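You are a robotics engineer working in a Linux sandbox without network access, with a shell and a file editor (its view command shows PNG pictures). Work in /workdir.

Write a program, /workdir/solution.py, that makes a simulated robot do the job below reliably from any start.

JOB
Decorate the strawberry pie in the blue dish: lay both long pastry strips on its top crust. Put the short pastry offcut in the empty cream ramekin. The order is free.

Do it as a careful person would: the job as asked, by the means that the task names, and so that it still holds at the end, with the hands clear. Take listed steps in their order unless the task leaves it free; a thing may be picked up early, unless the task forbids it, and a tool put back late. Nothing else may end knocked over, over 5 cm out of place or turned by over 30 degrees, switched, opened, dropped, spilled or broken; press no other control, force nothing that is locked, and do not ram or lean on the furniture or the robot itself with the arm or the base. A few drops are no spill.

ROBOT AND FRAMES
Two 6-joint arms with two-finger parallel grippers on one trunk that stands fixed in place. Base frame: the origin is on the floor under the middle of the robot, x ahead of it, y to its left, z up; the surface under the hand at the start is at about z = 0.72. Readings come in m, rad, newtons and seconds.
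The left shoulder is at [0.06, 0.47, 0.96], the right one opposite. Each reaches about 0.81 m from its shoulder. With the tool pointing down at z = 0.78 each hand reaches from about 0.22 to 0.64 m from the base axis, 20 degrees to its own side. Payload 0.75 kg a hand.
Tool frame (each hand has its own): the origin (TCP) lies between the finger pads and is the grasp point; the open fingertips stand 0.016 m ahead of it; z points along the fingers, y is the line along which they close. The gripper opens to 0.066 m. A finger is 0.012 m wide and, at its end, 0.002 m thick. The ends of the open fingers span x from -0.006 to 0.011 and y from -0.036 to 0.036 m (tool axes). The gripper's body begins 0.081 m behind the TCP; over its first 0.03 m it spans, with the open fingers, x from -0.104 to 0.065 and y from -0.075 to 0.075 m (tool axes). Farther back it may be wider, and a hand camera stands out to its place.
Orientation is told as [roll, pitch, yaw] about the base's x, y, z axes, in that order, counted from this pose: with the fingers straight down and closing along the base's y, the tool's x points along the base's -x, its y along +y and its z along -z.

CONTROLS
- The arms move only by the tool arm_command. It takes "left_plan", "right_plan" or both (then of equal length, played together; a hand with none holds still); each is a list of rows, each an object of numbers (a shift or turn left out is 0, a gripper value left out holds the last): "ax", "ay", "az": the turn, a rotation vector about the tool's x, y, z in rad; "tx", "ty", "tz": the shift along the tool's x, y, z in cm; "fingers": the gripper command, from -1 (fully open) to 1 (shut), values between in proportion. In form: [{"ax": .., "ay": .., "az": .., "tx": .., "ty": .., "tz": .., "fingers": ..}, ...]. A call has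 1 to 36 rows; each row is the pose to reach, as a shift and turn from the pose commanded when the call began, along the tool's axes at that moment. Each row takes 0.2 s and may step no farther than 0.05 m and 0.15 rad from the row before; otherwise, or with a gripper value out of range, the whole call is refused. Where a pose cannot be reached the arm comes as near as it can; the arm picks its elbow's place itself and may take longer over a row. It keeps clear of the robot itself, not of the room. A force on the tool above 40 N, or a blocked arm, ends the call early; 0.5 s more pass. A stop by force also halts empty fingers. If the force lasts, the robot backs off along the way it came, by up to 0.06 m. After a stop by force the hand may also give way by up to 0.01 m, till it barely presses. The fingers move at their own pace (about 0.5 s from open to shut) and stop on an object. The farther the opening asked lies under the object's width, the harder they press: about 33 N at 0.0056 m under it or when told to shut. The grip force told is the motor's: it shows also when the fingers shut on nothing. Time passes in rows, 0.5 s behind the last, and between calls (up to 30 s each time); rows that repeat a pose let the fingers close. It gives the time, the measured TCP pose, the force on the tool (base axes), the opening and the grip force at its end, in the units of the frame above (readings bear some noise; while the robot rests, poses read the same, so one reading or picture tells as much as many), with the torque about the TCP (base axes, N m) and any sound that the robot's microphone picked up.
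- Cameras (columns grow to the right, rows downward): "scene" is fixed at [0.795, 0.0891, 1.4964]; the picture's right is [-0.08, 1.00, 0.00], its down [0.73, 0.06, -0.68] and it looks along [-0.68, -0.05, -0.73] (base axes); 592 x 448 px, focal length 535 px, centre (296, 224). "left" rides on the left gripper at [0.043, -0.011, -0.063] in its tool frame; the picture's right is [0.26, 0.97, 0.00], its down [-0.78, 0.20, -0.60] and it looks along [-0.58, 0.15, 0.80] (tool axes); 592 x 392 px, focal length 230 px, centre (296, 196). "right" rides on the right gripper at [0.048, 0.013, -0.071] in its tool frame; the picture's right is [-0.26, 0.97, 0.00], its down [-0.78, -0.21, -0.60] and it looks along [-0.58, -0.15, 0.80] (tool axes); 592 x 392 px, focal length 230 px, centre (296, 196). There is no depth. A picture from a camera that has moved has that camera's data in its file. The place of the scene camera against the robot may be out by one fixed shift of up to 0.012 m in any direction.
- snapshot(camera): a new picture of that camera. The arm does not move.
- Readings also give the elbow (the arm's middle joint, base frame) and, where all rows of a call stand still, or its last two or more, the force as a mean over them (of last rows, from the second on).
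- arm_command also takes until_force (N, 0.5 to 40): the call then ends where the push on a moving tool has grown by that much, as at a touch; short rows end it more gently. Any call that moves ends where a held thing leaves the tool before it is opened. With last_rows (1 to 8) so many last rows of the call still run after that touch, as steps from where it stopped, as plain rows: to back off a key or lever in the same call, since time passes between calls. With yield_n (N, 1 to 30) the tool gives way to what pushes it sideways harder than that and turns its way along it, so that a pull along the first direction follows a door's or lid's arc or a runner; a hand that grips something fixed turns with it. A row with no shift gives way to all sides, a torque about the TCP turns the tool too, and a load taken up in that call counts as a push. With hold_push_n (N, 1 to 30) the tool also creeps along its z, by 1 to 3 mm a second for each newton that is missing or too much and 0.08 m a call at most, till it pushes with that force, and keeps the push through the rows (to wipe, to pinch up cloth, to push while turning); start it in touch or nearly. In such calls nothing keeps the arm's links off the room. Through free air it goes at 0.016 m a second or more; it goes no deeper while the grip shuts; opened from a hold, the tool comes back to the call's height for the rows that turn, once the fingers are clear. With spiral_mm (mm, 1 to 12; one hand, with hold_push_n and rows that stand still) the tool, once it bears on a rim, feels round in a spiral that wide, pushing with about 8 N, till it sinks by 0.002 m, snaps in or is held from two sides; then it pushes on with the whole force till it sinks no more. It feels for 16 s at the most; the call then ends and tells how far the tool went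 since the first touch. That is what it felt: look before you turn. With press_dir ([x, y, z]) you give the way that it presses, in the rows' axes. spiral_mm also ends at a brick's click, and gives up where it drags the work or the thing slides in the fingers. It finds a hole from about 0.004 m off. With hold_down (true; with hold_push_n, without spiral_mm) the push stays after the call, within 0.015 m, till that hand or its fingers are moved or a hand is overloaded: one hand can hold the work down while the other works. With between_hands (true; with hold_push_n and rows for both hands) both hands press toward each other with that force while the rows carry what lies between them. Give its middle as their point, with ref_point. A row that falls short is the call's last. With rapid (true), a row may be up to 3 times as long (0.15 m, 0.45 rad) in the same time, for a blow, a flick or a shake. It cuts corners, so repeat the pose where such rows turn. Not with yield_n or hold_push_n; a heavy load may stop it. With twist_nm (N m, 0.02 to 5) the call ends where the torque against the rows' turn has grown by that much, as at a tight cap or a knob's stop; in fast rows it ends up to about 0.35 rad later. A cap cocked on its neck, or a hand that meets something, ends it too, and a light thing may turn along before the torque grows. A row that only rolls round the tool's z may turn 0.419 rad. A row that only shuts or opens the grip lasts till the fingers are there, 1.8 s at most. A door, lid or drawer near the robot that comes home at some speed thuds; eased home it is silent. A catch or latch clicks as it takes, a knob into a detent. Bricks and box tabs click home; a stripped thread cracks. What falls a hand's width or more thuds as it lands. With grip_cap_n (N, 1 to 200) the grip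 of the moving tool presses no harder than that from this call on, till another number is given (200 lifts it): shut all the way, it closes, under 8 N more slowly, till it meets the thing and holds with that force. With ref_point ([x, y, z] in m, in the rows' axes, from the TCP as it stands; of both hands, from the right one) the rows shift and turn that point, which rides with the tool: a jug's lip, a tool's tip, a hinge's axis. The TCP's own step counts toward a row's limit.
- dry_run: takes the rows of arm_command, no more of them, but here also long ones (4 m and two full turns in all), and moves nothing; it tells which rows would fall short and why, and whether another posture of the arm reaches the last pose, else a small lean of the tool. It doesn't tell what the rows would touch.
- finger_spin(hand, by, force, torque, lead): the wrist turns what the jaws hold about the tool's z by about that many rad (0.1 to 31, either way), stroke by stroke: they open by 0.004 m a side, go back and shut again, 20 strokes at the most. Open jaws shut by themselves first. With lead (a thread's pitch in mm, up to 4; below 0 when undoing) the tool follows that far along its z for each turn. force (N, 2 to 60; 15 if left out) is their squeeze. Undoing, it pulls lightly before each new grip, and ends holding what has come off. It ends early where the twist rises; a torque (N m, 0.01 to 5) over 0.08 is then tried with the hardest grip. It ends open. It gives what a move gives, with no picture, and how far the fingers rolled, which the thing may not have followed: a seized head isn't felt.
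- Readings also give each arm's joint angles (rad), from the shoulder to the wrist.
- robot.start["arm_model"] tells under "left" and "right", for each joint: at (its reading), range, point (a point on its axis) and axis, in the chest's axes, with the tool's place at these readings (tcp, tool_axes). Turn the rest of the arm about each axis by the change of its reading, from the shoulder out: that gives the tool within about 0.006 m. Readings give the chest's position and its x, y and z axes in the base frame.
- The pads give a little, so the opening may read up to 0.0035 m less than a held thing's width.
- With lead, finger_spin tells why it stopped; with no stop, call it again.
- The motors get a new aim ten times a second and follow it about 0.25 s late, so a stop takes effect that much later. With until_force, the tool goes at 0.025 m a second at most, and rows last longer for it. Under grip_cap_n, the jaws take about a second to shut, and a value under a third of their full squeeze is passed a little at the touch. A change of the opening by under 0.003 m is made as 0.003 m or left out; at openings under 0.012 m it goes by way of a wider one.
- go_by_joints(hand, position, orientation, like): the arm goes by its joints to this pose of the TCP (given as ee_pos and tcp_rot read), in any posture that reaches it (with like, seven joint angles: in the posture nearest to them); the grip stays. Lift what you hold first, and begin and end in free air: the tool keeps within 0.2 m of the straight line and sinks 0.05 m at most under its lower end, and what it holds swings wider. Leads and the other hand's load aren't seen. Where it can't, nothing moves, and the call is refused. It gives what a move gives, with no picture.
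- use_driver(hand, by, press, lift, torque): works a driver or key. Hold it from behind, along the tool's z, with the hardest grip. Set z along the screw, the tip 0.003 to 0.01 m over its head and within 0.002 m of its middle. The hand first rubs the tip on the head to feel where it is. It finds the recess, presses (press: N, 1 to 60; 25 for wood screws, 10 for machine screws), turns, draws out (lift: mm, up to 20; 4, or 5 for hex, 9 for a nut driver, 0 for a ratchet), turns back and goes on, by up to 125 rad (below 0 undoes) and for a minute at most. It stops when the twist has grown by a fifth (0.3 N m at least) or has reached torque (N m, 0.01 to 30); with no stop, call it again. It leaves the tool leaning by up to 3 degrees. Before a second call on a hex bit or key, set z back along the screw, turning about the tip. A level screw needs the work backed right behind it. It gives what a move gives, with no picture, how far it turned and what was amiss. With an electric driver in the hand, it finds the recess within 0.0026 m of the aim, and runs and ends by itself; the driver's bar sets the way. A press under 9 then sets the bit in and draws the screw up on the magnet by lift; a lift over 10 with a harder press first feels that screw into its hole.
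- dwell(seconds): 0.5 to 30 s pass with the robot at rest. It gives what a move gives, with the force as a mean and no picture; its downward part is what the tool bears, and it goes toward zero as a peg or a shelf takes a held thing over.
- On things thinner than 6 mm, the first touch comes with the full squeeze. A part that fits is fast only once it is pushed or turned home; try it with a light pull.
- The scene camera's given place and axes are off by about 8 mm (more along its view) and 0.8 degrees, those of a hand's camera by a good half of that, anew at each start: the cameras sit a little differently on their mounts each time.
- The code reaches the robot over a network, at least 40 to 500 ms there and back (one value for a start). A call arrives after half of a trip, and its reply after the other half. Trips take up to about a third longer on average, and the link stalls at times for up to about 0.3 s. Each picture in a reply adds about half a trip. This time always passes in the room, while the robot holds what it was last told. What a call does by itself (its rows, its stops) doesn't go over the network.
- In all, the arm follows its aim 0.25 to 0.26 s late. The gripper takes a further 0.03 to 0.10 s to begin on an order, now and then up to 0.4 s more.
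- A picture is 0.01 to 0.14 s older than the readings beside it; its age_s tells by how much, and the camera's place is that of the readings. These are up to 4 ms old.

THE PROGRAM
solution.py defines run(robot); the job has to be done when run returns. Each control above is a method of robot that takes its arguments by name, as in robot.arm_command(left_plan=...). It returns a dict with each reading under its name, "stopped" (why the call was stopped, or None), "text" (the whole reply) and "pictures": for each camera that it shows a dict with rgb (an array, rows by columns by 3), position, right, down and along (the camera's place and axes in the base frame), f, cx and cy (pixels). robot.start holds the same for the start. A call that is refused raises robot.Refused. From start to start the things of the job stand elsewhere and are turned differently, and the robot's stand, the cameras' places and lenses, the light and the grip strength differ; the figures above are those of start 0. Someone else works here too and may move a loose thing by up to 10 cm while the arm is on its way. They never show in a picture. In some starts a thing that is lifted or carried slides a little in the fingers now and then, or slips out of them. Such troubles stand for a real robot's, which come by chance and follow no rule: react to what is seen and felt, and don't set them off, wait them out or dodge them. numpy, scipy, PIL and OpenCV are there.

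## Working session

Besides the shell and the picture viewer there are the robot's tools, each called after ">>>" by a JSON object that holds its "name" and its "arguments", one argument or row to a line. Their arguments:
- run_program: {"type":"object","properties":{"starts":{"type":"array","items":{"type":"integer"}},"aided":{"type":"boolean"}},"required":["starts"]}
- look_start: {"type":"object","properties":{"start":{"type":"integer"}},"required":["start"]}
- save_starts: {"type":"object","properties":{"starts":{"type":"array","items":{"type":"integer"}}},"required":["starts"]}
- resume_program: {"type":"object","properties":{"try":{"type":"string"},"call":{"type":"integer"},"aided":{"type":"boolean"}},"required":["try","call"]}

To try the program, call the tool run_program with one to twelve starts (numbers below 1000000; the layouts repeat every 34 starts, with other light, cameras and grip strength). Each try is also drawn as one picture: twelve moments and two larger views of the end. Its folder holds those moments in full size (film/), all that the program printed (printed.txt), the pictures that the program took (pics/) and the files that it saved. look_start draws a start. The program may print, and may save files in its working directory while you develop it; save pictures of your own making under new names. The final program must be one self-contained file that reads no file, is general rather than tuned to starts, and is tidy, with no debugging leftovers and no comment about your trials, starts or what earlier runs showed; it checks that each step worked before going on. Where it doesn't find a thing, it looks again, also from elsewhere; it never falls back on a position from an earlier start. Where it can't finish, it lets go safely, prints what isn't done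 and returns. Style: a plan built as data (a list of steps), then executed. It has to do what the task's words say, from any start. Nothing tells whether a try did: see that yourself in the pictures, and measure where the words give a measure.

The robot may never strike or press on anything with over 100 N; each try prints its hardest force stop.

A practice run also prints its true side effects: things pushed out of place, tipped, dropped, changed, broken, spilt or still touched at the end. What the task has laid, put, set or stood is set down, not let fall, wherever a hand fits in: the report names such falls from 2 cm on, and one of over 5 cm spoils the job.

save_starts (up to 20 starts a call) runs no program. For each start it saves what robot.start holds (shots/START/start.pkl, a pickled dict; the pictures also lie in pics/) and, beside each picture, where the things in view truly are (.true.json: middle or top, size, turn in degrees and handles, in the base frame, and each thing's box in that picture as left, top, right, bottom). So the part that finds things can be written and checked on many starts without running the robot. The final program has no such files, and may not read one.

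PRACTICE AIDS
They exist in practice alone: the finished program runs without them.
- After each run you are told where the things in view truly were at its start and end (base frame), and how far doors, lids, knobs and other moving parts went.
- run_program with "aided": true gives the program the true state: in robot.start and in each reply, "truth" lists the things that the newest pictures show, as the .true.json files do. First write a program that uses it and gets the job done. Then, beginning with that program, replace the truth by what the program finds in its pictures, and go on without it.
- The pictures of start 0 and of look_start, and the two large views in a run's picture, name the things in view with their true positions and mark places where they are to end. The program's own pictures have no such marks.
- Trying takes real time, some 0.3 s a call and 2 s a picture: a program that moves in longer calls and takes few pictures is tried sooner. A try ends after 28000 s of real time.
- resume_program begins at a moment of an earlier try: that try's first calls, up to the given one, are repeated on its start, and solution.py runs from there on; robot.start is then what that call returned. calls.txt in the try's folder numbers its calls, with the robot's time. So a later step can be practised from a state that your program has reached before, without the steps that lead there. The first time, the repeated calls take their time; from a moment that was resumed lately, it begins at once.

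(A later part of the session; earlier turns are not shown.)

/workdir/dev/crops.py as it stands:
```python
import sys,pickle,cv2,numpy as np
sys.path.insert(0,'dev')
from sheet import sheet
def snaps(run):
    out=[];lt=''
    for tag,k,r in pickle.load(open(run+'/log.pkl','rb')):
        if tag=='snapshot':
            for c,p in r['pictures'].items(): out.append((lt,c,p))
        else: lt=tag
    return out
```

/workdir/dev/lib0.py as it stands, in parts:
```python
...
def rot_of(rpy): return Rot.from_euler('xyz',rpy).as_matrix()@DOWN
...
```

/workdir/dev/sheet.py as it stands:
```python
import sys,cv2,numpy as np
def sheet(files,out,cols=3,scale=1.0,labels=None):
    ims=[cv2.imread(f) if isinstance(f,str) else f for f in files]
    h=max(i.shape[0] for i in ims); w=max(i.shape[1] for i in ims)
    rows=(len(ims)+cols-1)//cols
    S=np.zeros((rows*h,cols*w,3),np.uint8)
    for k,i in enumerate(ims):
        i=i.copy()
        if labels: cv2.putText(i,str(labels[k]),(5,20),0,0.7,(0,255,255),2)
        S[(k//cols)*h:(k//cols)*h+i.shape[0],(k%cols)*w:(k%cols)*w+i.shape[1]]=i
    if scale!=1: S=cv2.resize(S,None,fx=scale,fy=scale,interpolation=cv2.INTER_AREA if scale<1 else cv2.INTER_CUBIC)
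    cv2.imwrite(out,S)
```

View /workdir/dev/view/a.png

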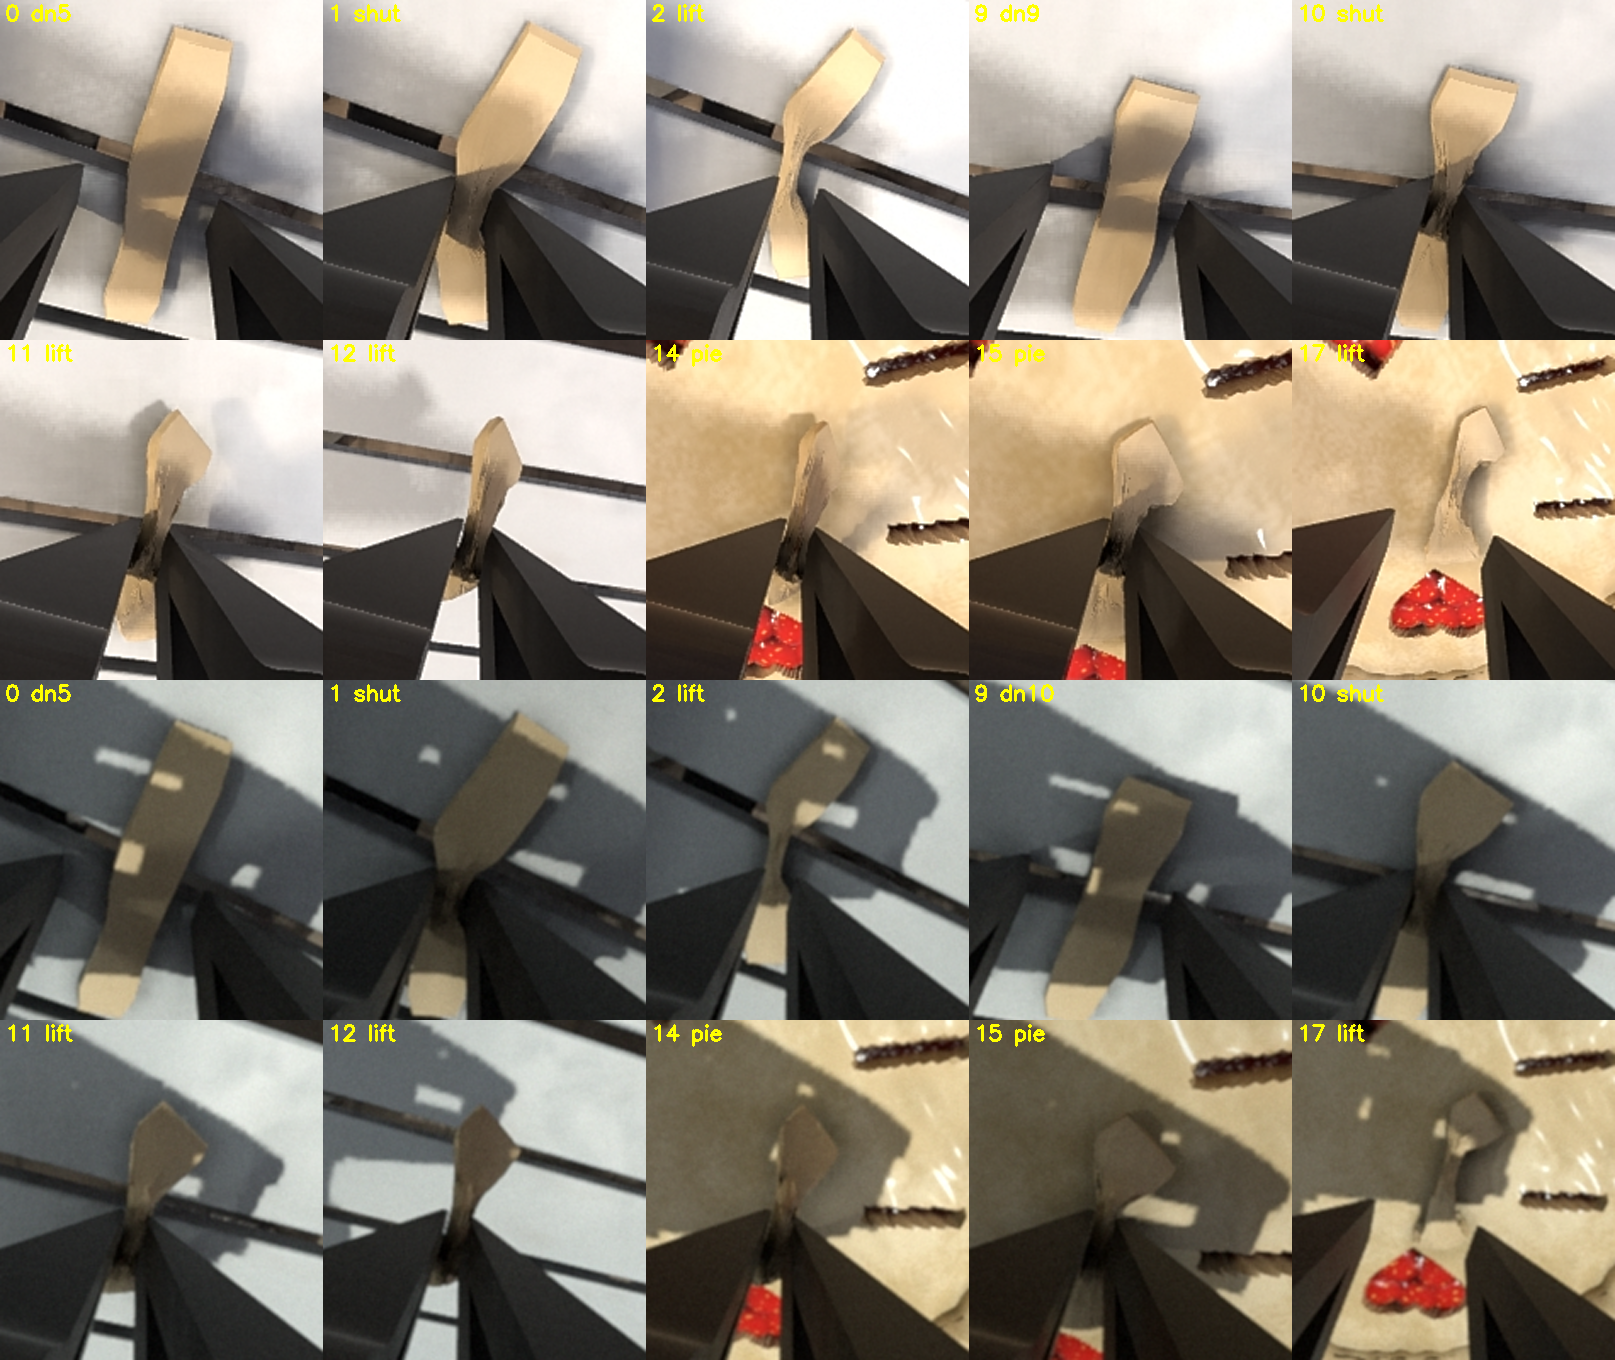

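```bash
cd /workdir; cat > dev/util.py <<'E'
import sys,pickle,json,cv2,numpy as np
sys.path.insert(0,'/workdir/dev'); sys.path.insert(0,'/workdir')
from sheet import sheet
def load(s): return pickle.load(open(f'/workdir/shots/{s}/start.pkl','rb'))
def truth(s):
    t={}
    for c in ['scene','left','right']:
        for th in json.load(open(f'/workdir/shots/{s}/pics/000_{c}.true.json'))['things']: t[(th['name'],tuple(th['centre']))]=th
    return list(t.values())
def proj(p,X):
    d=np.atleast_2d(X)-p['position']; z=d@p['along']
    return np.c_[p['cx']+p['f']*(d@p['right'])/z,p['cy']+p['f']*(d@p['down'])/z]
def ray(p,u,v): return p['along']+(u-p['cx'])/p['f']*p['right']+(v-p['cy'])/p['f']*p['down']
def topview(p,z,x0,x1,y0,y1,res):
    X,Y=np.meshgrid(np.arange(x0,x1,res),np.arange(y0,y1,res),indexing='ij')
    uv=proj(p,np.c_[X.ravel(),Y.ravel(),np.full(X.size,z)]).reshape(X.shape+(2,)).astype(np.float32)-0.5
    return cv2.remap(p['rgb'],uv[...,0],uv[...,1],cv2.INTER_LINEAR)
E
python3 -c "
import sys; sys.path.insert(0,'dev')
from util import *
ims=[]
for s in (27,1,14,6,30,12):
    p=load(s)['pictures']['scene']; im=cv2.convertScaleAbs(p['rgb'][:,:,::-1],alpha=2.2)
    for z,c in ((0.833,(0,255,0)),(0.79,(0,0,255))):
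        q=proj(p,np.array([[0.20,-.58,z],[0.20,.58,z],[-.2,.58,z],[-.2,-.58,z]]))
        cv2.polylines(im,[np.round(q).astype(int)],True,c,1)
    ims.append(im)
sheet(ims,'dev/view/a.png',3)
"
```

```text
(no output)
```

View /workdir/dev/view/a.png

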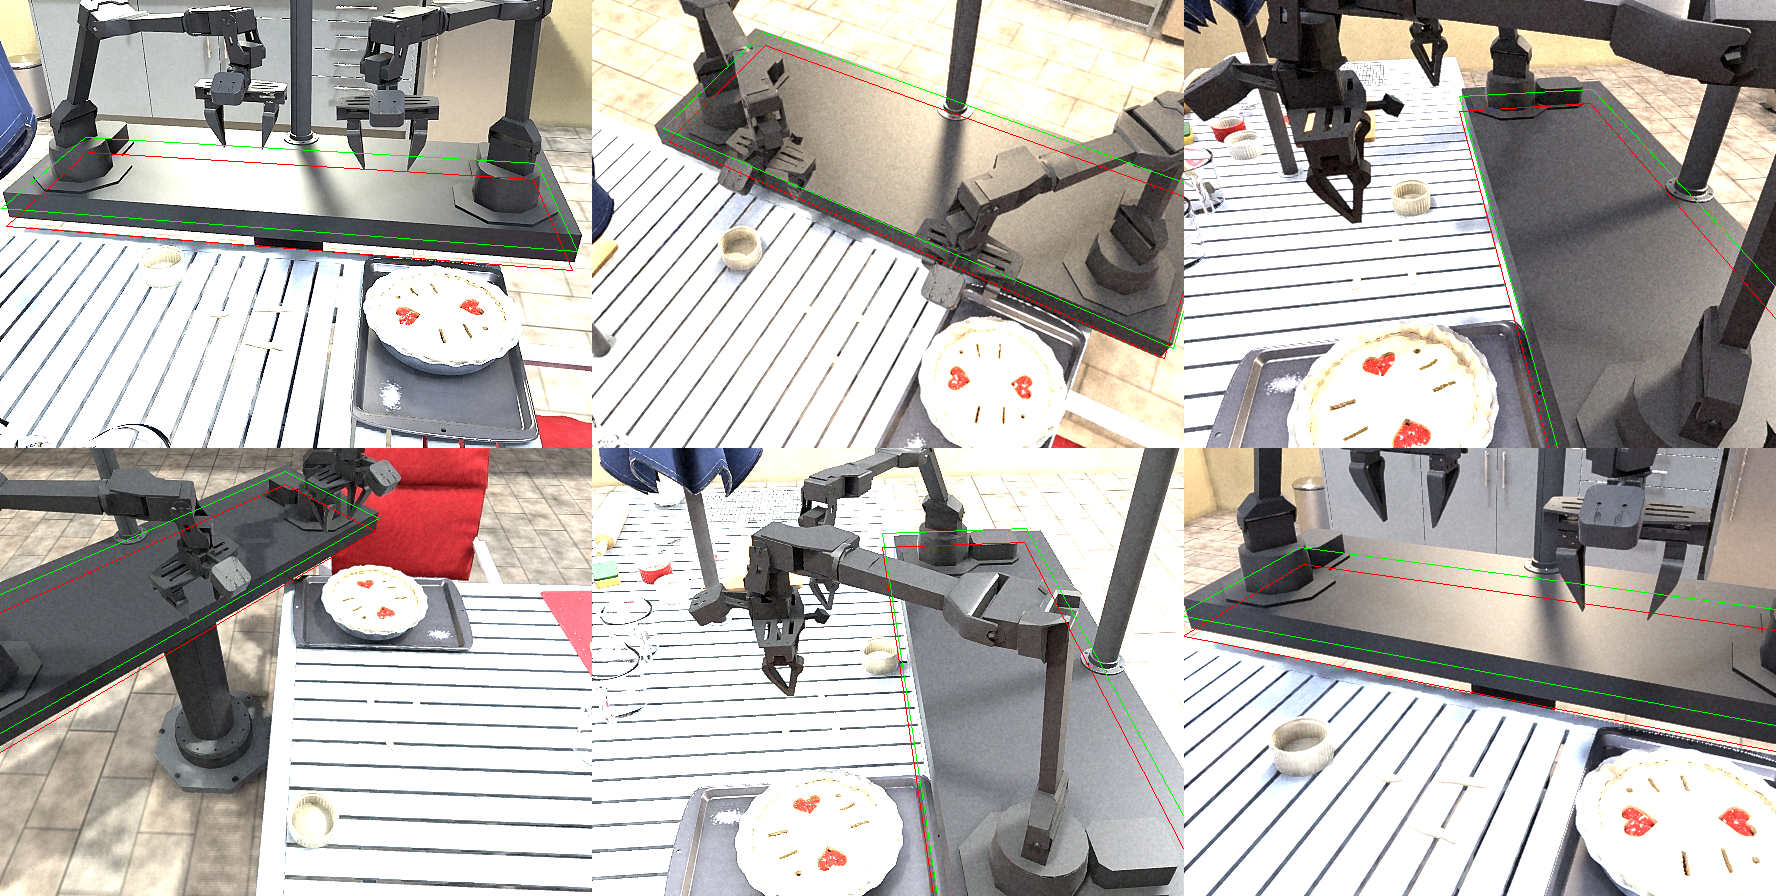

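```bash
cd /workdir; python3 -c "
import sys; sys.path.insert(0,'dev')
from util import *
from lib0 import rot_of
np.set_printoptions(precision=4,suppress=True,linewidth=150)
for h in ('left','right'):
    A=[]
    for s in range(34):
        d=load(s); p=d['pictures'][h]; R=rot_of(d[h+'_tcp_rot']); P=np.array(d[h+'_ee_pos'])
        A.append(np.r_[R.T@(p['position']-P),R.T@p['along'],R.T@p['right']])
    A=np.array(A); print(h,A.mean(0),A.std(0),sep='\n')
from crops import snaps
S=snaps('runs/004_start2')
ims=[];lab=[]
for i in (0,2,16,18):
    lt,c,p=S[i]; im=(255*(p['rgb'][100:240,160:440,::-1]/255.)**0.5).astype(np.uint8); ims.append(cv2.resize(im,None,fx=3,fy=3,interpolation=cv2.INTER_CUBIC)); lab.append(c+lt)
sheet(ims,'dev/view/a.png',2,1,lab)
"
```

```text
left
[ 0.0478 -0.0127 -0.0706 -0.5769  0.1527  0.8024  0.2559  0.9667  0.    ]
[0.0011 0.0004 0.0015 0.001  0.0011 0.0007 0.0011 0.0003 0.0009]
right
[ 0.048   0.0127 -0.071  -0.5768 -0.1528  0.8025 -0.2562  0.9666 -0.0001]
[0.0006 0.0003 0.0002 0.0009 0.0009 0.0006 0.0011 0.0003 0.001 ]
```

View /workdir/dev/view/a.png

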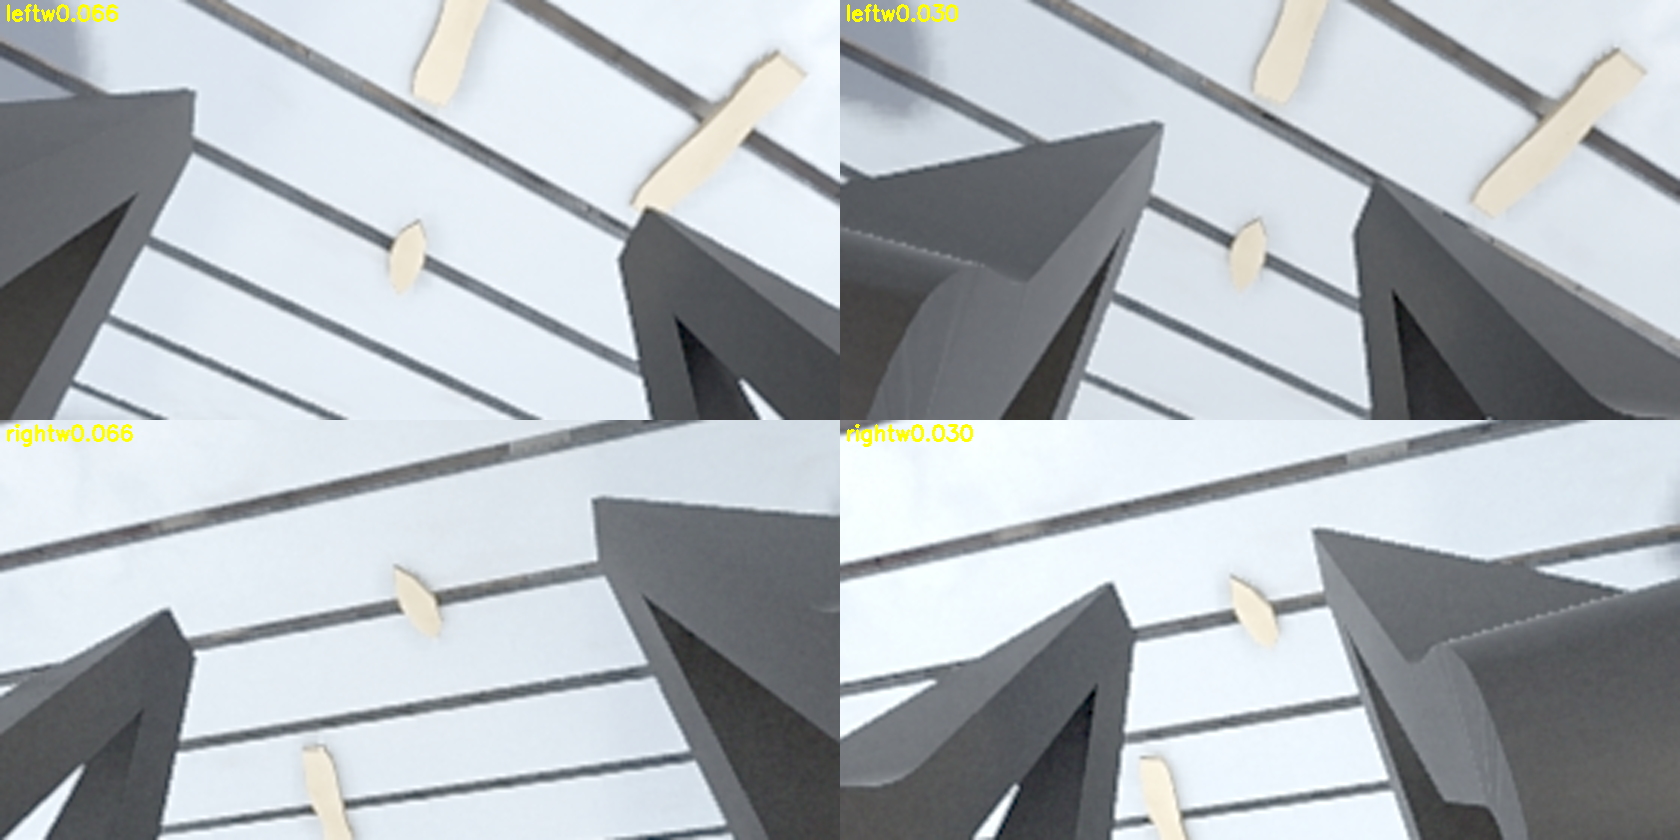

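```bash
cd /workdir; cat > dev/tipfit.py <<'E'
import sys; sys.path.insert(0,'dev')
from util import *
from lib0 import rot_of
from scipy.optimize import least_squares
np.set_printoptions(precision=4,suppress=True,linewidth=150)
def nominal(h):
    s=1 if h=='left' else -1
    al=np.array([-.5768,s*.1528,.8025]); ri=np.array([s*.256,.9667,0]); return dict(position=np.array([.048,-s*.0127,-.071]),along=al,right=ri,down=np.cross(al,ri),f=229.5,cx=296,cy=196)
obs=[('left',.066,-1,[(193,91),(193,148),(52,419),(0,103)]),('left',.066,1,[(648,208),(619,260),(654,419),(839,309)]),
('left',.0309,-1,[(323,123),(311,178),(222,419),(8,182)]),('left',.0309,1,[(537,181),(513,235),(530,419),(839,362)]),
('right',.066,-1,[(168,188),(195,237),(166,419),(0,266)]),('right',.066,1,[(594,78),(598,143),(738,419),(839,96)]),
('right',.0309,-1,[(272,163),(294,212),(277,419),(0,293)]),('right',.0309,1,[(473,108),(487,168),(584,419),(790,176)])]
def pts(m,w,s):
    a,b=m[:3],m[3:6]; P=np.array([a,b,b+[m[6],m[7],-.02],a+[m[8],m[9],-.02]]); P[:,1]=s*(P[:,1]+w/2); return P
def res(x):
    r=[]
    for h,w,s,o in obs:
        c=nominal(h); c['position']=c['position']+(x[10:13] if h=='left' else x[13:16])
        o=np.array(o)/3+[160,100]; q=proj(c,pts(x,w,s))
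        r+=list((q[:2]-o[:2]).ravel())
        for i,j in((1,2),(0,3)):
            d=q[j]-q[i]; d/=np.linalg.norm(d); e=o[j]-q[i]; r.append((d[0]*e[1]-d[1]*e[0])*0.5)
    r+=list((x[10:13]+x[13:16])*100)
    return np.array(r)
x=least_squares(res,[.006,0,.016,-.006,0,.016,-.005,0,.005,.005,0,0,0,0,0,0]); print(x.x,np.round(x.fun,1))
for h in('left','right'):
  for s in range(34):
    d=load(s); p=d['pictures'][h]; R=rot_of(d[h+'_tcp_rot']); P=np.array(d[h+'_ee_pos'])
    e=R.T@(p['position']-P)-nominal(h)['position']
    if np.linalg.norm(e)>0.002: print(h,s,e)
E
python3 dev/tipfit.py
```

```text
[ 0.0075  0.0005  0.0223 -0.0022  0.0004  0.0228 -0.0096  0.0028  0.0048  0.0079 -0.0002 -0.0016  0.0035  0.0002  0.004  -0.0035] [ 0.   0.5 -1.2  2.4  0.2  0.7  0.2 -1.2  0.1 -1.8 -1.1  1.  -0.3  0.4 -0.1  1.8 -0.5  1.4  0.4 -1.2  0.4 -1.6  0.3  1.5 -0.2 -0.2  0.1 -0.4 -0.4
  0.4 -0.   1.   0.3 -0.8 -0.1  0.4 -0.3 -0.5  0.1  0.1 -0.6  2.1  0.2  1.  -0.5 -0.2 -0.5  1.4 -0.   0.2 -0. ]
left 0 [-0.0055  0.0015  0.0077]
left 24 [-0.0027  0.0008  0.0048]
right 19 [0.0019 0.0002 0.0009]
```

```bash
cd /workdir; cat > dev/tipcal.py <<'E'
import sys; sys.path.insert(0,'dev')
from util import *
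from lib0 import rot_of
from scipy.ndimage import map_coordinates
np.set_printoptions(precision=4,suppress=True,linewidth=150)
def outline(M,w):
    segs=[]
    for s in(-1,1):
        P=M.copy(); P[:,1]=s*(P[:,1]+w/2)
        for a,b in zip(P[:-1],P[1:]):
            for t in np.linspace(.1,.9,9): segs.append((a+(b-a)*t,b-a,s))
    return [np.array(x) for x in zip(*segs)]
def cal(p,P,R,w,M):
    c={**p,'position':R.T@(p['position']-P),**{k:R.T@p[k] for k in('right','down','along')}}
    L=cv2.GaussianBlur(np.log(p['rgb'].mean(2)+10).astype(np.float32),(0,0),0.8)
    X,D,S=outline(M,w); t=proj(c,X+D*.01)-proj(c,X); t/=np.linalg.norm(t,axis=1)[:,None]
    n=np.c_[t[:,1],-t[:,0]]*-S[:,None]
    best=np.zeros(3)
    for span,step,band in((.012,.001,2.5),(.0015,.00025,1.2)):
        g=np.arange(-span,span+1e-9,step); G=best+np.stack(np.meshgrid(g,g,g),-1).reshape(-1,3)
        q=proj(c,(X[None]-G[:,None]).reshape(-1,3)).reshape(len(G),-1,2)-.5
        f=lambda q:map_coordinates(L,[q[...,1],q[...,0]],order=1,mode='nearest')
        sc=np.tanh(f(q+band*n)-f(q-band*n)).mean(1); best=G[sc.argmax()]
    return best,sc.max(),q[sc.argmax()]
if __name__=='__main__':
    a=np.array([.0075,.0005,.0223]);b=np.array([-.0022,.0004,.0228])
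    M=np.array([a+np.array([.0048,.0079,-.02])*.7,a,b,b+np.array([-.0096,.0028,-.02])*.8])
    ims=[];A=[]
    for s in range(34):
        d=load(s)
        for h in('left','right'):
            p=d['pictures'][h]; o,sc,q=cal(p,np.array(d[h+'_ee_pos']),rot_of(d[h+'_tcp_rot']),d[h+'_gripper_width'],M)
            A.append(np.r_[o,sc,o@(rot_of(d[h+'_tcp_rot']).T@p['along'])])
            if s in(0,1,4,8,10,24):
                im=cv2.resize((255*(p['rgb'][100:240,160:440,::-1]/255.)**0.5).astype(np.uint8),None,fx=2,fy=2)
                for u in q: cv2.circle(im,tuple(np.round((u+.5-[160,100])*2-.5).astype(int)),1,(0,255,0),-1)
                ims.append(im); print(s,h,A[-1])
    A=np.array(A); print(A.mean(0),A.std(0),A.min(0),A.max(0),sep='\n'); print(np.sort(A[:,4])); print(np.sort(A[:,3]))
    sheet(ims,'dev/view/a.png',3)
E
time python3 dev/tipcal.py
```

```text
0 left [ 0.011  -0.0012 -0.0112  0.7068 -0.0156]
0 right [-0.0032  0.0018  0.0103  0.7249  0.0098]
1 left [-0.0027  0.0013  0.006   0.6382  0.0066]
1 right [ 0.0053  0.0003 -0.0002  0.7186 -0.0033]
4 left [ 0.0028 -0.0007 -0.0005  0.7668 -0.0021]
4 right [-0.0047  0.0025  0.01    0.6319  0.0104]
8 left [-0.0032 -0.003   0.004   0.5799  0.0046]
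8 right [0.0005 0.0005 0.008  0.7189 0.006 ]
10 left [ 0.0018 -0.0027  0.0033  0.7082  0.0012]
10 right [-0.0027 -0.0047  0.0025  0.7089  0.0043]
24 left [ 0.0098 -0.003  -0.0075  0.6559 -0.0121]
24 right [ 0.0038  0.001  -0.0005  0.6472 -0.0027]
[-0.0006  0.0004  0.0047  0.6867  0.0041]
[0.004  0.0025 0.0052 0.0698 0.0059]
[-0.0112 -0.0047 -0.0112  0.4859 -0.0156]
[0.011  0.0058 0.0135 0.8275 0.0166]
[-0.0156 -0.0121 -0.0057 -0.0056 -0.0045 -0.0033 -0.0032 -0.0027 -0.0026 -0.0021 -0.0017 -0.0016 -0.001  -0.001  -0.0009 -0.0003  0.0002  0.0005
  0.0005  0.001   0.0012  0.0016  0.0017  0.0021  0.0031  0.0031  0.0034  0.0039  0.004   0.004   0.0041  0.0041  0.0043  0.0043  0.0044  0.0046
  0.0052  0.0053  0.0055  0.0056  0.0058  0.006   0.006   0.0062  0.0062  0.0066  0.0068  0.0074  0.0075  0.0077  0.0082  0.0083  0.0087  0.0089
  0.0098  0.0103  0.0104  0.0105  0.0105  0.0106  0.0106  0.0107  0.0108  0.0113  0.0124  0.0132  0.0151  0.0166]
[0.4859 0.5449 0.5633 0.5799 0.5819 0.585  0.5934 0.5956 0.5957 0.5972 0.6039 0.6051 0.6064 0.614  0.6195 0.6319 0.6379 0.6382 0.6413 0.6472 0.6539
 0.6559 0.6567 0.6652 0.6675 0.6696 0.6723 0.6752 0.6753 0.6799 0.6819 0.6934 0.6983 0.7001 0.7004 0.7026 0.706  0.7068 0.7082 0.7089 0.7131 0.7152
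 0.7186 0.7189 0.7224 0.7249 0.728  0.734  0.736  0.737  0.7379 0.7396 0.7423 0.7426 0.7486 0.7491 0.7571 0.7595 0.761  0.7632 0.7633 0.7668 0.7716
 0.7734 0.794  0.8002 0.8055 0.8275]
real	0m6.448s
user	0m11.943s
sys	0m0.568s
```

View /workdir/dev/view/a.png

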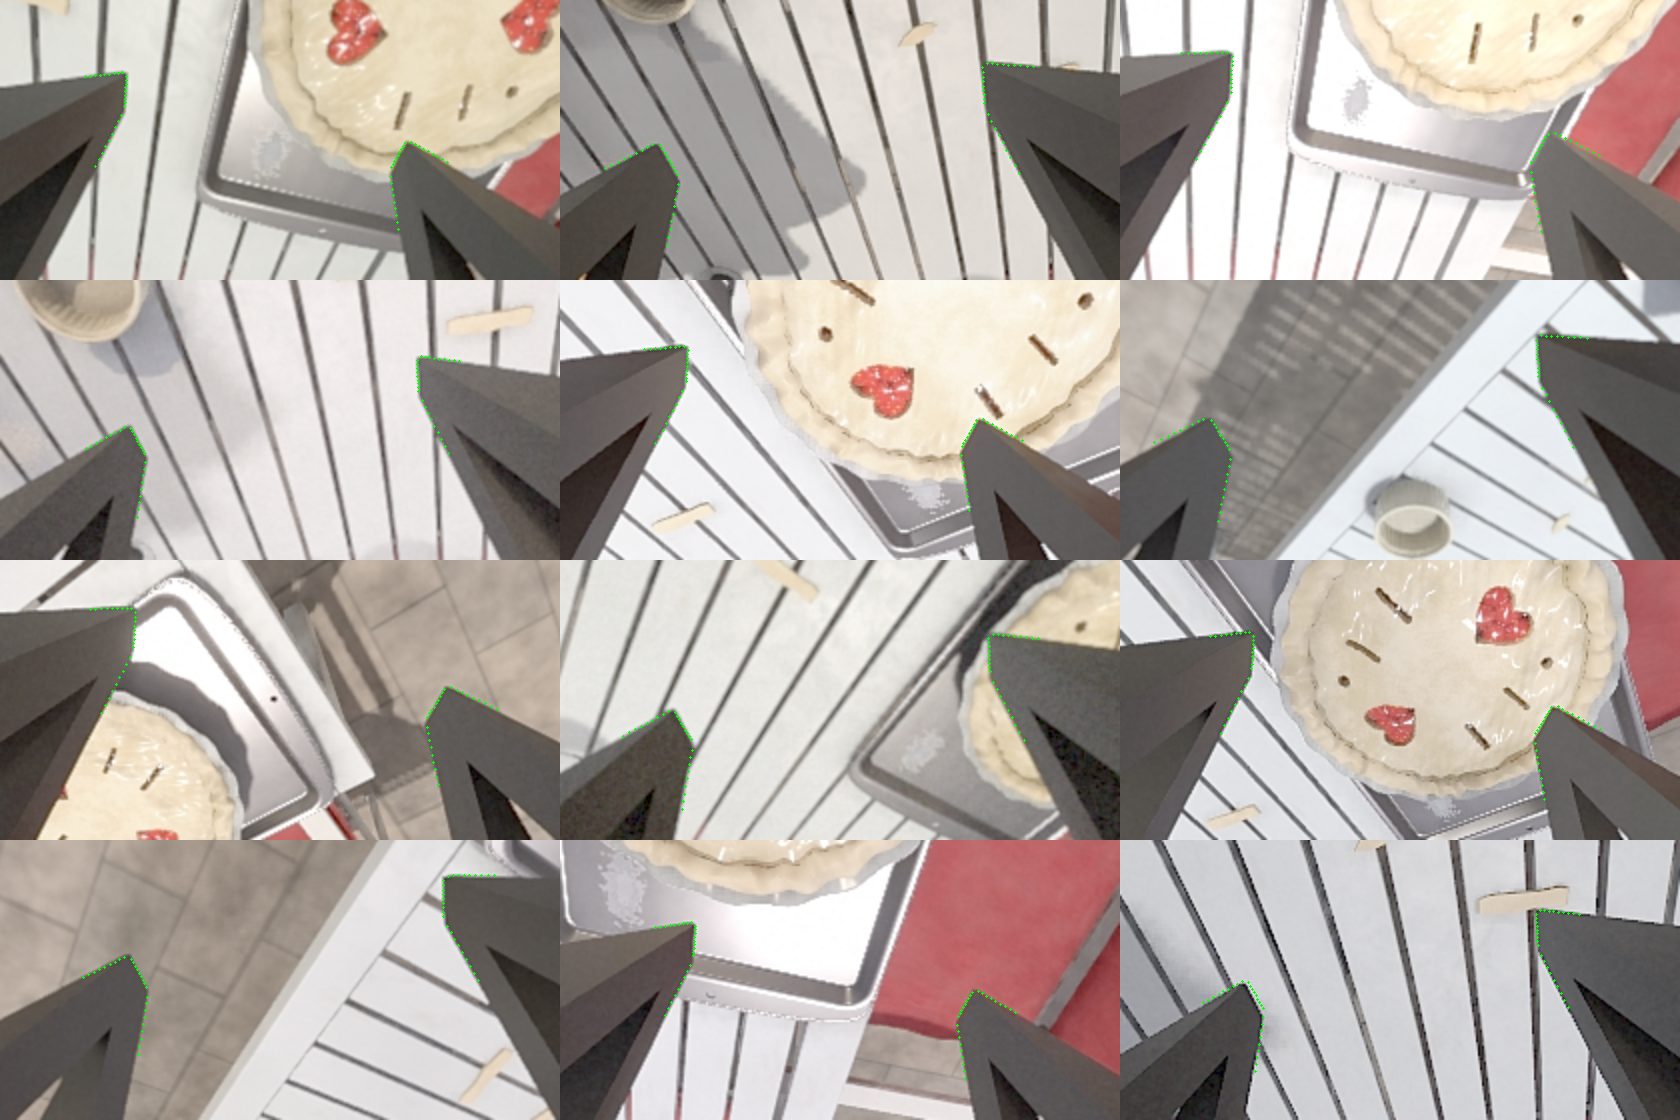

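```bash
cd /workdir; cat > dev/slat.py <<'E'
import sys; sys.path.insert(0,'dev')
from util import *
from lib0 import rot_of,Rot
from tipcal import cal
np.set_printoptions(precision=4,suppress=True,linewidth=170)
a=np.array([.0078,.0005,.016]);b=np.array([-.0019,.0004,.0165])
M=np.array([a+np.array([.0048,.0079,-.02])*.7,a,b,b+np.array([-.0096,.0028,-.02])*.8])
def unit(v): return v/np.linalg.norm(v,axis=-1,keepdims=True)
def tilt(p,dbg=None):
    grey=cv2.cvtColor(p['rgb'],cv2.COLOR_RGB2GRAY)
    seg=cv2.createLineSegmentDetector().detect(grey)[0].reshape(-1,4)+.5
    rays=lambda uv:unit(p['along']+(uv[:,:1]-p['cx'])/p['f']*p['right']+(uv[:,1:]-p['cy'])/p['f']*p['down'])
    A,B=rays(seg[:,:2]),rays(seg[:,2:]); L=np.hypot(*(seg[:,:2]-seg[:,2:]).T); m=unit(A+B); n=unit(np.cross(A,B))
    h=p['position'][2]-.72
    k=(L>18)&(-m[:,2]>h/np.hypot(h,.38))
    seg,L,m,n=seg[k],L[k],m[k],n[k]
    az,el=[g.ravel() for g in np.meshgrid(np.radians(np.arange(0,180,.5)),np.radians(np.arange(-10,10.1,.5)))]
    D=np.c_[np.cos(az)*np.cos(el),np.sin(az)*np.cos(el),np.sin(el)]
    miss=lambda D:np.abs(D@n.T)/np.sqrt(1.001-(D@m.T)**2)
    d=D[(np.exp(-(miss(D)/.012)**2)@L).argmax()]
    for _ in range(4):
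        w=L*np.exp(-(miss(d)/.012)**2)
        d=np.linalg.eigh((n.T*w*L)@n)[1][:,0]
    k=miss(d)<.015
    u=unit(np.cross([0,0,1],d)); up=np.cross(d,u)
    psi=np.arctan2(m[k]@u,-m[k]@up); side=np.sign(np.cross(n[k],m[k])@d); w=np.sqrt(L[k])
    lean,pitch=[g.ravel() for g in np.meshgrid(np.radians(np.arange(-10,10.01,.1)),np.exp(np.arange(np.log(.04),np.log(.065),.003)))]
    ph=np.exp(2j*np.pi*h*np.tan(psi-lean[:,None])/pitch[:,None])
    sc=sum(np.abs(ph@(w*(side==s))) for s in(-1,1))/w.sum()
    i=sc.argmax()
    N=up*np.cos(lean[i])-u*np.sin(lean[i])
    if dbg is not None:
        for s,sd in zip(seg[k],side): cv2.line(dbg,tuple(s[:2].astype(int)),tuple(s[2:].astype(int)),(0,255,0) if sd>0 else (0,0,255))
    rv=np.cross(N,[0,0,1])
    return rv,(k.sum(),L[k].sum(),sc[i],pitch[i]*1000,np.degrees(np.arctan2(d[1],d[0]))%180,np.degrees(psi.max()-psi.min()))
if __name__=='__main__':
  for run in sys.argv[1:]:
    log=pickle.load(open(run+'/log.pkl','rb')); st=log[0][2]
    off={h:cal(st['pictures'][h],np.array(st[h+'_ee_pos']),rot_of(st[h+'_tcp_rot']),st[h+'_gripper_width'],M)[0] for h in('left','right')}
    print(run,off)
    for tag,k,r in log:
        if 'left_ee_pos' in r: last=r; lt=tag
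        for h,p in r.get('pictures',{}).items():
            if h=='scene': continue
            R=rot_of(last[h+'_tcp_rot']); p=dict(p); p['position']=p['position']+R@off[h]
            rv,q=tilt(p); print('%-5s %-7s'%(h,lt),np.array(last[h+'_ee_pos']).round(2),np.degrees(rv[:2]).round(1),'tool',np.degrees(R.T@rv)[:2].round(1),np.round(q,2))
E
time python3 dev/slat.py runs/003_start0 runs/004_start2 runs/005_start3
```

```text
runs/003_start0 {'left': array([ 0.0063, -0.0035, -0.007 ]), 'right': array([-0.003 ,  0.0018,  0.004 ])}
right start   [ 0.27 -0.09  1.08] [-3.2 -0.2] tool [ 3.2 -0.3] [  40.   4710.5     0.97   54.16    1.98   75.71]
left  start   [0.36 0.21 1.01] [-3.  -2.2] tool [ 3.  -2.2] [  29.   2682.97    0.78   54.32  179.18   89.35]
left  over    [0.35 0.03 0.9 ] [-1.2 -1.8] tool [-1.6 -1.5] [  33.   4351.65    1.     51.77  179.29   69.27]
left  z82     [0.35 0.02 0.82] [-1.2 -1.8] tool [-1.6 -1.4] [  40.   4564.12    0.99   50.85  179.52   86.63]
left  z78     [0.35 0.03 0.78] [-1.1 -1.7] tool [-1.6 -1.3] [  43.   4690.2     0.98   49.79  179.55   79.63]
left  shut    [0.35 0.03 0.78] [-1.1 -1.7] tool [-1.6 -1.3] [  38.   3982.32    0.99   49.79  179.57   77.67]
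left  half    [0.35 0.03 0.77] [-1.2 -1.8] tool [-1.6 -1.4] [  40.   3924.75    0.99   49.94  179.53   80.24]
left  z76     [0.35 0.03 0.76] [-1.2 -1.7] tool [-1.6 -1.4] [  46.   4172.19    0.99   49.5   179.59   82.37]
left  dn2     [0.35 0.03 0.76] [-1.3 -1.7] tool [-1.5 -1.5] [  50.   4272.03    0.97   49.79  179.63   83.8 ]
left  dn5     [0.35 0.03 0.75] [-1.2 -1.7] tool [-1.5 -1.4] [  51.   4103.82    0.99   49.2   179.62   85.1 ]
left  dn8     [0.35 0.03 0.75] [-1.2 -1.7] tool [-1.5 -1.4] [  49.   3921.27    0.99   48.9   179.57   86.53]
left  dn11    [0.35 0.03 0.74] [-1.2 -1.7] tool [-1.5 -1.4] [  51.   4133.21    0.98   48.47  179.59   89.03]
left  dn14    [0.35 0.03 0.74] [-1.3 -1.7] tool [-1.5 -1.5] [  47.   3865.46    0.97   48.47  179.64   89.49]
left  dn17    [0.35 0.03 0.74] [-1.3 -1.7] tool [-1.5 -1.5] [  47.   3862.44    0.97   48.61  179.62   89.55]
runs/004_start2 {'left': array([ 0.0005, -0.002 , -0.0035]), 'right': array([ 0.0003,  0.004 , -0.0102])}
right start   [ 0.32 -0.14  1.06] [-2.8 -2.3] tool [ 2.8 -2.3] [  37.   5115.66    0.99   53.99  179.59   78.63]
left  start   [0.33 0.13 1.01] [-4.9  4.6] tool [5.  4.6] [  33.   3423.61    0.94   53.51  175.31   57.43]
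left  w0.066  [0.35 0.03 0.88] [-2.7  4.6] tool [ 4.9 -2. ] [  33.   3946.4     0.99   53.03  174.54   76.23]
left  w0.050  [0.35 0.03 0.88] [-2.5  4.5] tool [ 4.8 -1.8] [  33.   3708.53    0.99   52.87  174.58   68.25]
left  w0.030  [0.35 0.03 0.88] [-2.8  4.5] tool [ 4.9 -2.1] [  30.   3445.99    1.     53.19  174.55   71.97]
left  w0.012  [0.35 0.03 0.89] [-2.8  4.6] tool [ 4.9 -2.1] [  33.   3527.27    1.     53.19  174.57   72.48]
left  w0.000  [0.35 0.03 0.89] [-2.9  4.6] tool [ 4.9 -2.2] [  28.   3332.79    0.97   53.35  174.58   67.91]
left  dn8     [0.35 0.03 0.74] [-2.2  3.9] tool [ 4.2 -1.7] [  32.   3311.85    0.96   52.09  172.78   87.69]
left  shut    [0.35 0.03 0.73] [-2.3  4. ] tool [ 4.3 -1.7] [  36.   3602.17    0.96   52.24  172.72   90.94]
left  lift    [0.35 0.03 0.74] [-2.3  4.1] tool [ 4.3 -1.7] [  37.   3654.84    0.95   52.4   172.89   86.12]
left  lift    [0.34 0.03 0.82] [-2.6  4.4] tool [ 4.7 -2. ] [  29.   2973.45    1.     53.19  173.67   87.69]
left  pie     [0.37 0.34 0.85] [-4.9 -6.8] tool [-6.1 -5.8] [  19.   1618.56    0.47   50.09   82.31  105.11]
left  pie     [0.37 0.34 0.82] [-9.7  2.6] tool [ 3.9 -9.2] [  14.   1087.27    0.79   42.99  171.91   59.72]
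left  dn19    [0.37 0.33 0.78] [0.5 1. ] tool [1.  0.6] [ 10.   796.64   0.97  40.   171.67  58.81]
left  open    [0.37 0.33 0.78] [-9.8  1.9] tool [ 3.2 -9.4] [  8.   487.33   0.88  54.65 169.63  62.18]
left  lift    [0.37 0.34 0.81] [-4.5  1.2] tool [ 1.8 -4.3] [  8.   609.12   1.    59.08 170.62  43.42]
left  lift    [0.37 0.34 0.91] [-5.1  2.1] tool [ 2.8 -4.7] [  20.   1872.88    0.74   54.65  173.17   78.88]
right w0.066  [ 0.36 -0.15  0.91] [-2.8 -1.7] tool [1.7 2.8] [  34.   4481.64    0.98   53.35  178.15   69.76]
right w0.050  [ 0.36 -0.15  0.9 ] [-2.5 -1.7] tool [1.7 2.5] [  32.   3810.33    1.     53.51  178.13   69.23]
right w0.030  [ 0.36 -0.15  0.9 ] [-2.5 -1.7] tool [1.7 2.5] [  32.   3650.88    0.99   53.51  178.12   69.24]
right w0.012  [ 0.36 -0.15  0.9 ] [-2.6 -1.6] tool [1.6 2.6] [  30.   3443.28    1.     53.35  178.11   69.26]
right w0.000  [ 0.36 -0.15  0.9 ] [-2.7 -1.7] tool [1.7 2.7] [  26.   3480.48    1.     53.35  178.12   65.19]
runs/005_start3 {'left': array([-0.0002,  0.0048,  0.0055]), 'right': array([-0.007 , -0.0005,  0.0018])}
right start   [ 0.29 -0.05  1.04] [-1.1 -2.1] tool [ 1.1 -2.1] [  38.   4338.91    0.95   54.16    0.76   78.2 ]
left  start   [0.34 0.24 1.  ] [0.  0.2] tool [-0.   0.2] [  24.   2219.25    0.8    53.35  175.61   85.56]
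left  dn5     [0.35 0.03 0.74] [0.4 0.2] tool [0.2 0.4] [  39.   3176.61    0.9    52.24  175.7    92.81]
left  shut    [0.35 0.03 0.74] [0.6 0.3] tool [0.2 0.7] [  33.   2496.79    0.88   51.77  175.62   91.44]
left  lift    [0.34 0.03 0.77] [0.3 0.2] tool [0.1 0.3] [  37.   2826.54    0.98   52.87  175.61   82.69]
left  lift    [0.34 0.03 0.84] [0.5 0.1] tool [0.  0.5] [  32.   3264.05    0.94   52.87  175.62   83.73]
left  pie     [0.35 0.33 0.85] [-0.4 -9.9] tool [-9.8 -1.6] [  18.   1856.85    0.55   58.37   85.74  103.98]
left  pie     [0.36 0.33 0.81] [-1.6 -4.3] tool [-4.1 -2.1] [  7.   557.37   0.86  40.85  89.42  86.49]
left  pie     [0.36 0.33 0.8 ] [-2.6 -9.2] tool [-8.8 -3.7] [  5.   570.6    0.98  43.51  93.74  61.27]
left  open    [0.36 0.33 0.79] [-0.1 -4.9] tool [-4.9 -0.7] [  6.   456.66   0.89  50.24  86.15  64.27]
left  lift    [0.35 0.34 0.85] [-0.1 -7.5] tool [-7.4 -1. ] [  17.   1900.6     0.61   49.79   85.83  103.98]
left  dn10    [0.45 0.04 0.74] [0.5 0.2] tool [0.2 0.5] [  35.   3675.08    0.82   52.24  175.68   85.2 ]
left  shut    [0.45 0.04 0.74] [0.7 0.1] tool [0.1 0.7] [  31.   2542.1     0.89   51.77  175.64   84.53]
left  lift    [0.44 0.04 0.76] [0.3 0. ] tool [0.  0.3] [  33.   3026.78    0.99   53.19  175.6    78.6 ]
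left  lift    [0.44 0.04 0.84] [ 0.5 -0. ] tool [0.  0.5] [  34.   3739.96    0.99   53.03  175.57   80.81]
left  pie     [0.39 0.33 0.86] [-0.2 -9.6] tool [-9.6  0.6] [  16.   1905.8     0.69   42.73   85.57  103.67]
left  pie     [0.39 0.33 0.82] [  1.2 -10.2] tool [-10.1   2. ] [  14.   1497.72    0.8    59.08   82.81  103.13]
left  pie     [0.4  0.33 0.8 ] [ 1.8 -2.5] tool [-2.4  2. ] [  9.   861.05   0.85  40.    83.06  53.89]
left  open    [0.39 0.33 0.79] [ 0.7 -2.8] tool [-2.7  0.9] [ 12.   696.21   0.76  40.    84.89 107.91]
left  lift    [0.39 0.33 0.85] [ 0.  -7.1] tool [-7.1  0.6] [  14.   1686.43    0.73   42.22   85.55  104.74]
real	0m4.403s
user	0m8.412s
sys	0m0.195s
```

```bash
cd /workdir; cat > dev/col.py <<'E'
import sys; sys.path.insert(0,'dev')
from util import *
np.set_printoptions(precision=2,suppress=True,linewidth=170)
rows={}
ims=[]
for s in range(34):
    d=load(s)
    for c in('scene','left','right'):
        p=d['pictures'][c]; I=cv2.GaussianBlur(p['rgb'].astype(np.float32),(0,0),.7); L=np.log(I+10)
        gb=L[...,1]-L[...,2]; rg=L[...,0]-L[...,1]; V=I.mean(2)
        tab=(V>np.percentile(V,80)); 
        for t in json.load(open(f'shots/{s}/pics/000_{c}.true.json'))['things']:
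            if t['name'] not in('pastry strip','pastry offcut','ramekin','strawberry pie'): continue
            l,u,r,b=t['box']
            if l<3 or u<3 or r>588 or b>V.shape[0]-3 or (r-l)<4 or b-u<4: continue
            x,y=(l+r)//2,(u+b)//2; k=1 if 'pastry' in t['name'] else (r-l)//4
            sl=np.s_[y-k:y+k+1,x-k:x+k+1]; o=np.s_[max(0,u-15):b+15,max(0,l-15):r+15]
            if np.median(V[sl])<45: continue
            if 'pastry' in t['name']: bg=[np.median(a[o]) for a in(gb,rg,V)]
            else: bg=[np.median(a[tab&(gb<np.percentile(gb[tab],60))]) for a in(gb,rg,V)]
            rows.setdefault((c!='scene',t['name']),[]).append([np.median(gb[sl])-bg[0],np.median(rg[sl])-bg[1],np.median(V[sl])/bg[2],*bg])
        if s in(0,8,17,22,25,26) and c!='right':
            w=gb+.5*rg; ims.append(cv2.applyColorMap(np.clip((w-np.median(w[tab]))*400+80,0,255).astype(np.uint8),cv2.COLORMAP_JET))
for k,v in sorted(rows.items()):
    print(k,len(v)); print(np.percentile(v,[0,10,50,100],axis=0).T.ravel())
sheet(ims,'dev/view/a.png',4,.75)
E
python3 dev/col.py
```

```text
Traceback (most recent call last):
  File "/workdir/dev/col.py", line 14, in <module>
    l,u,r,b=t['box']
            ~^^^^^^^
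KeyError: 'box'
```

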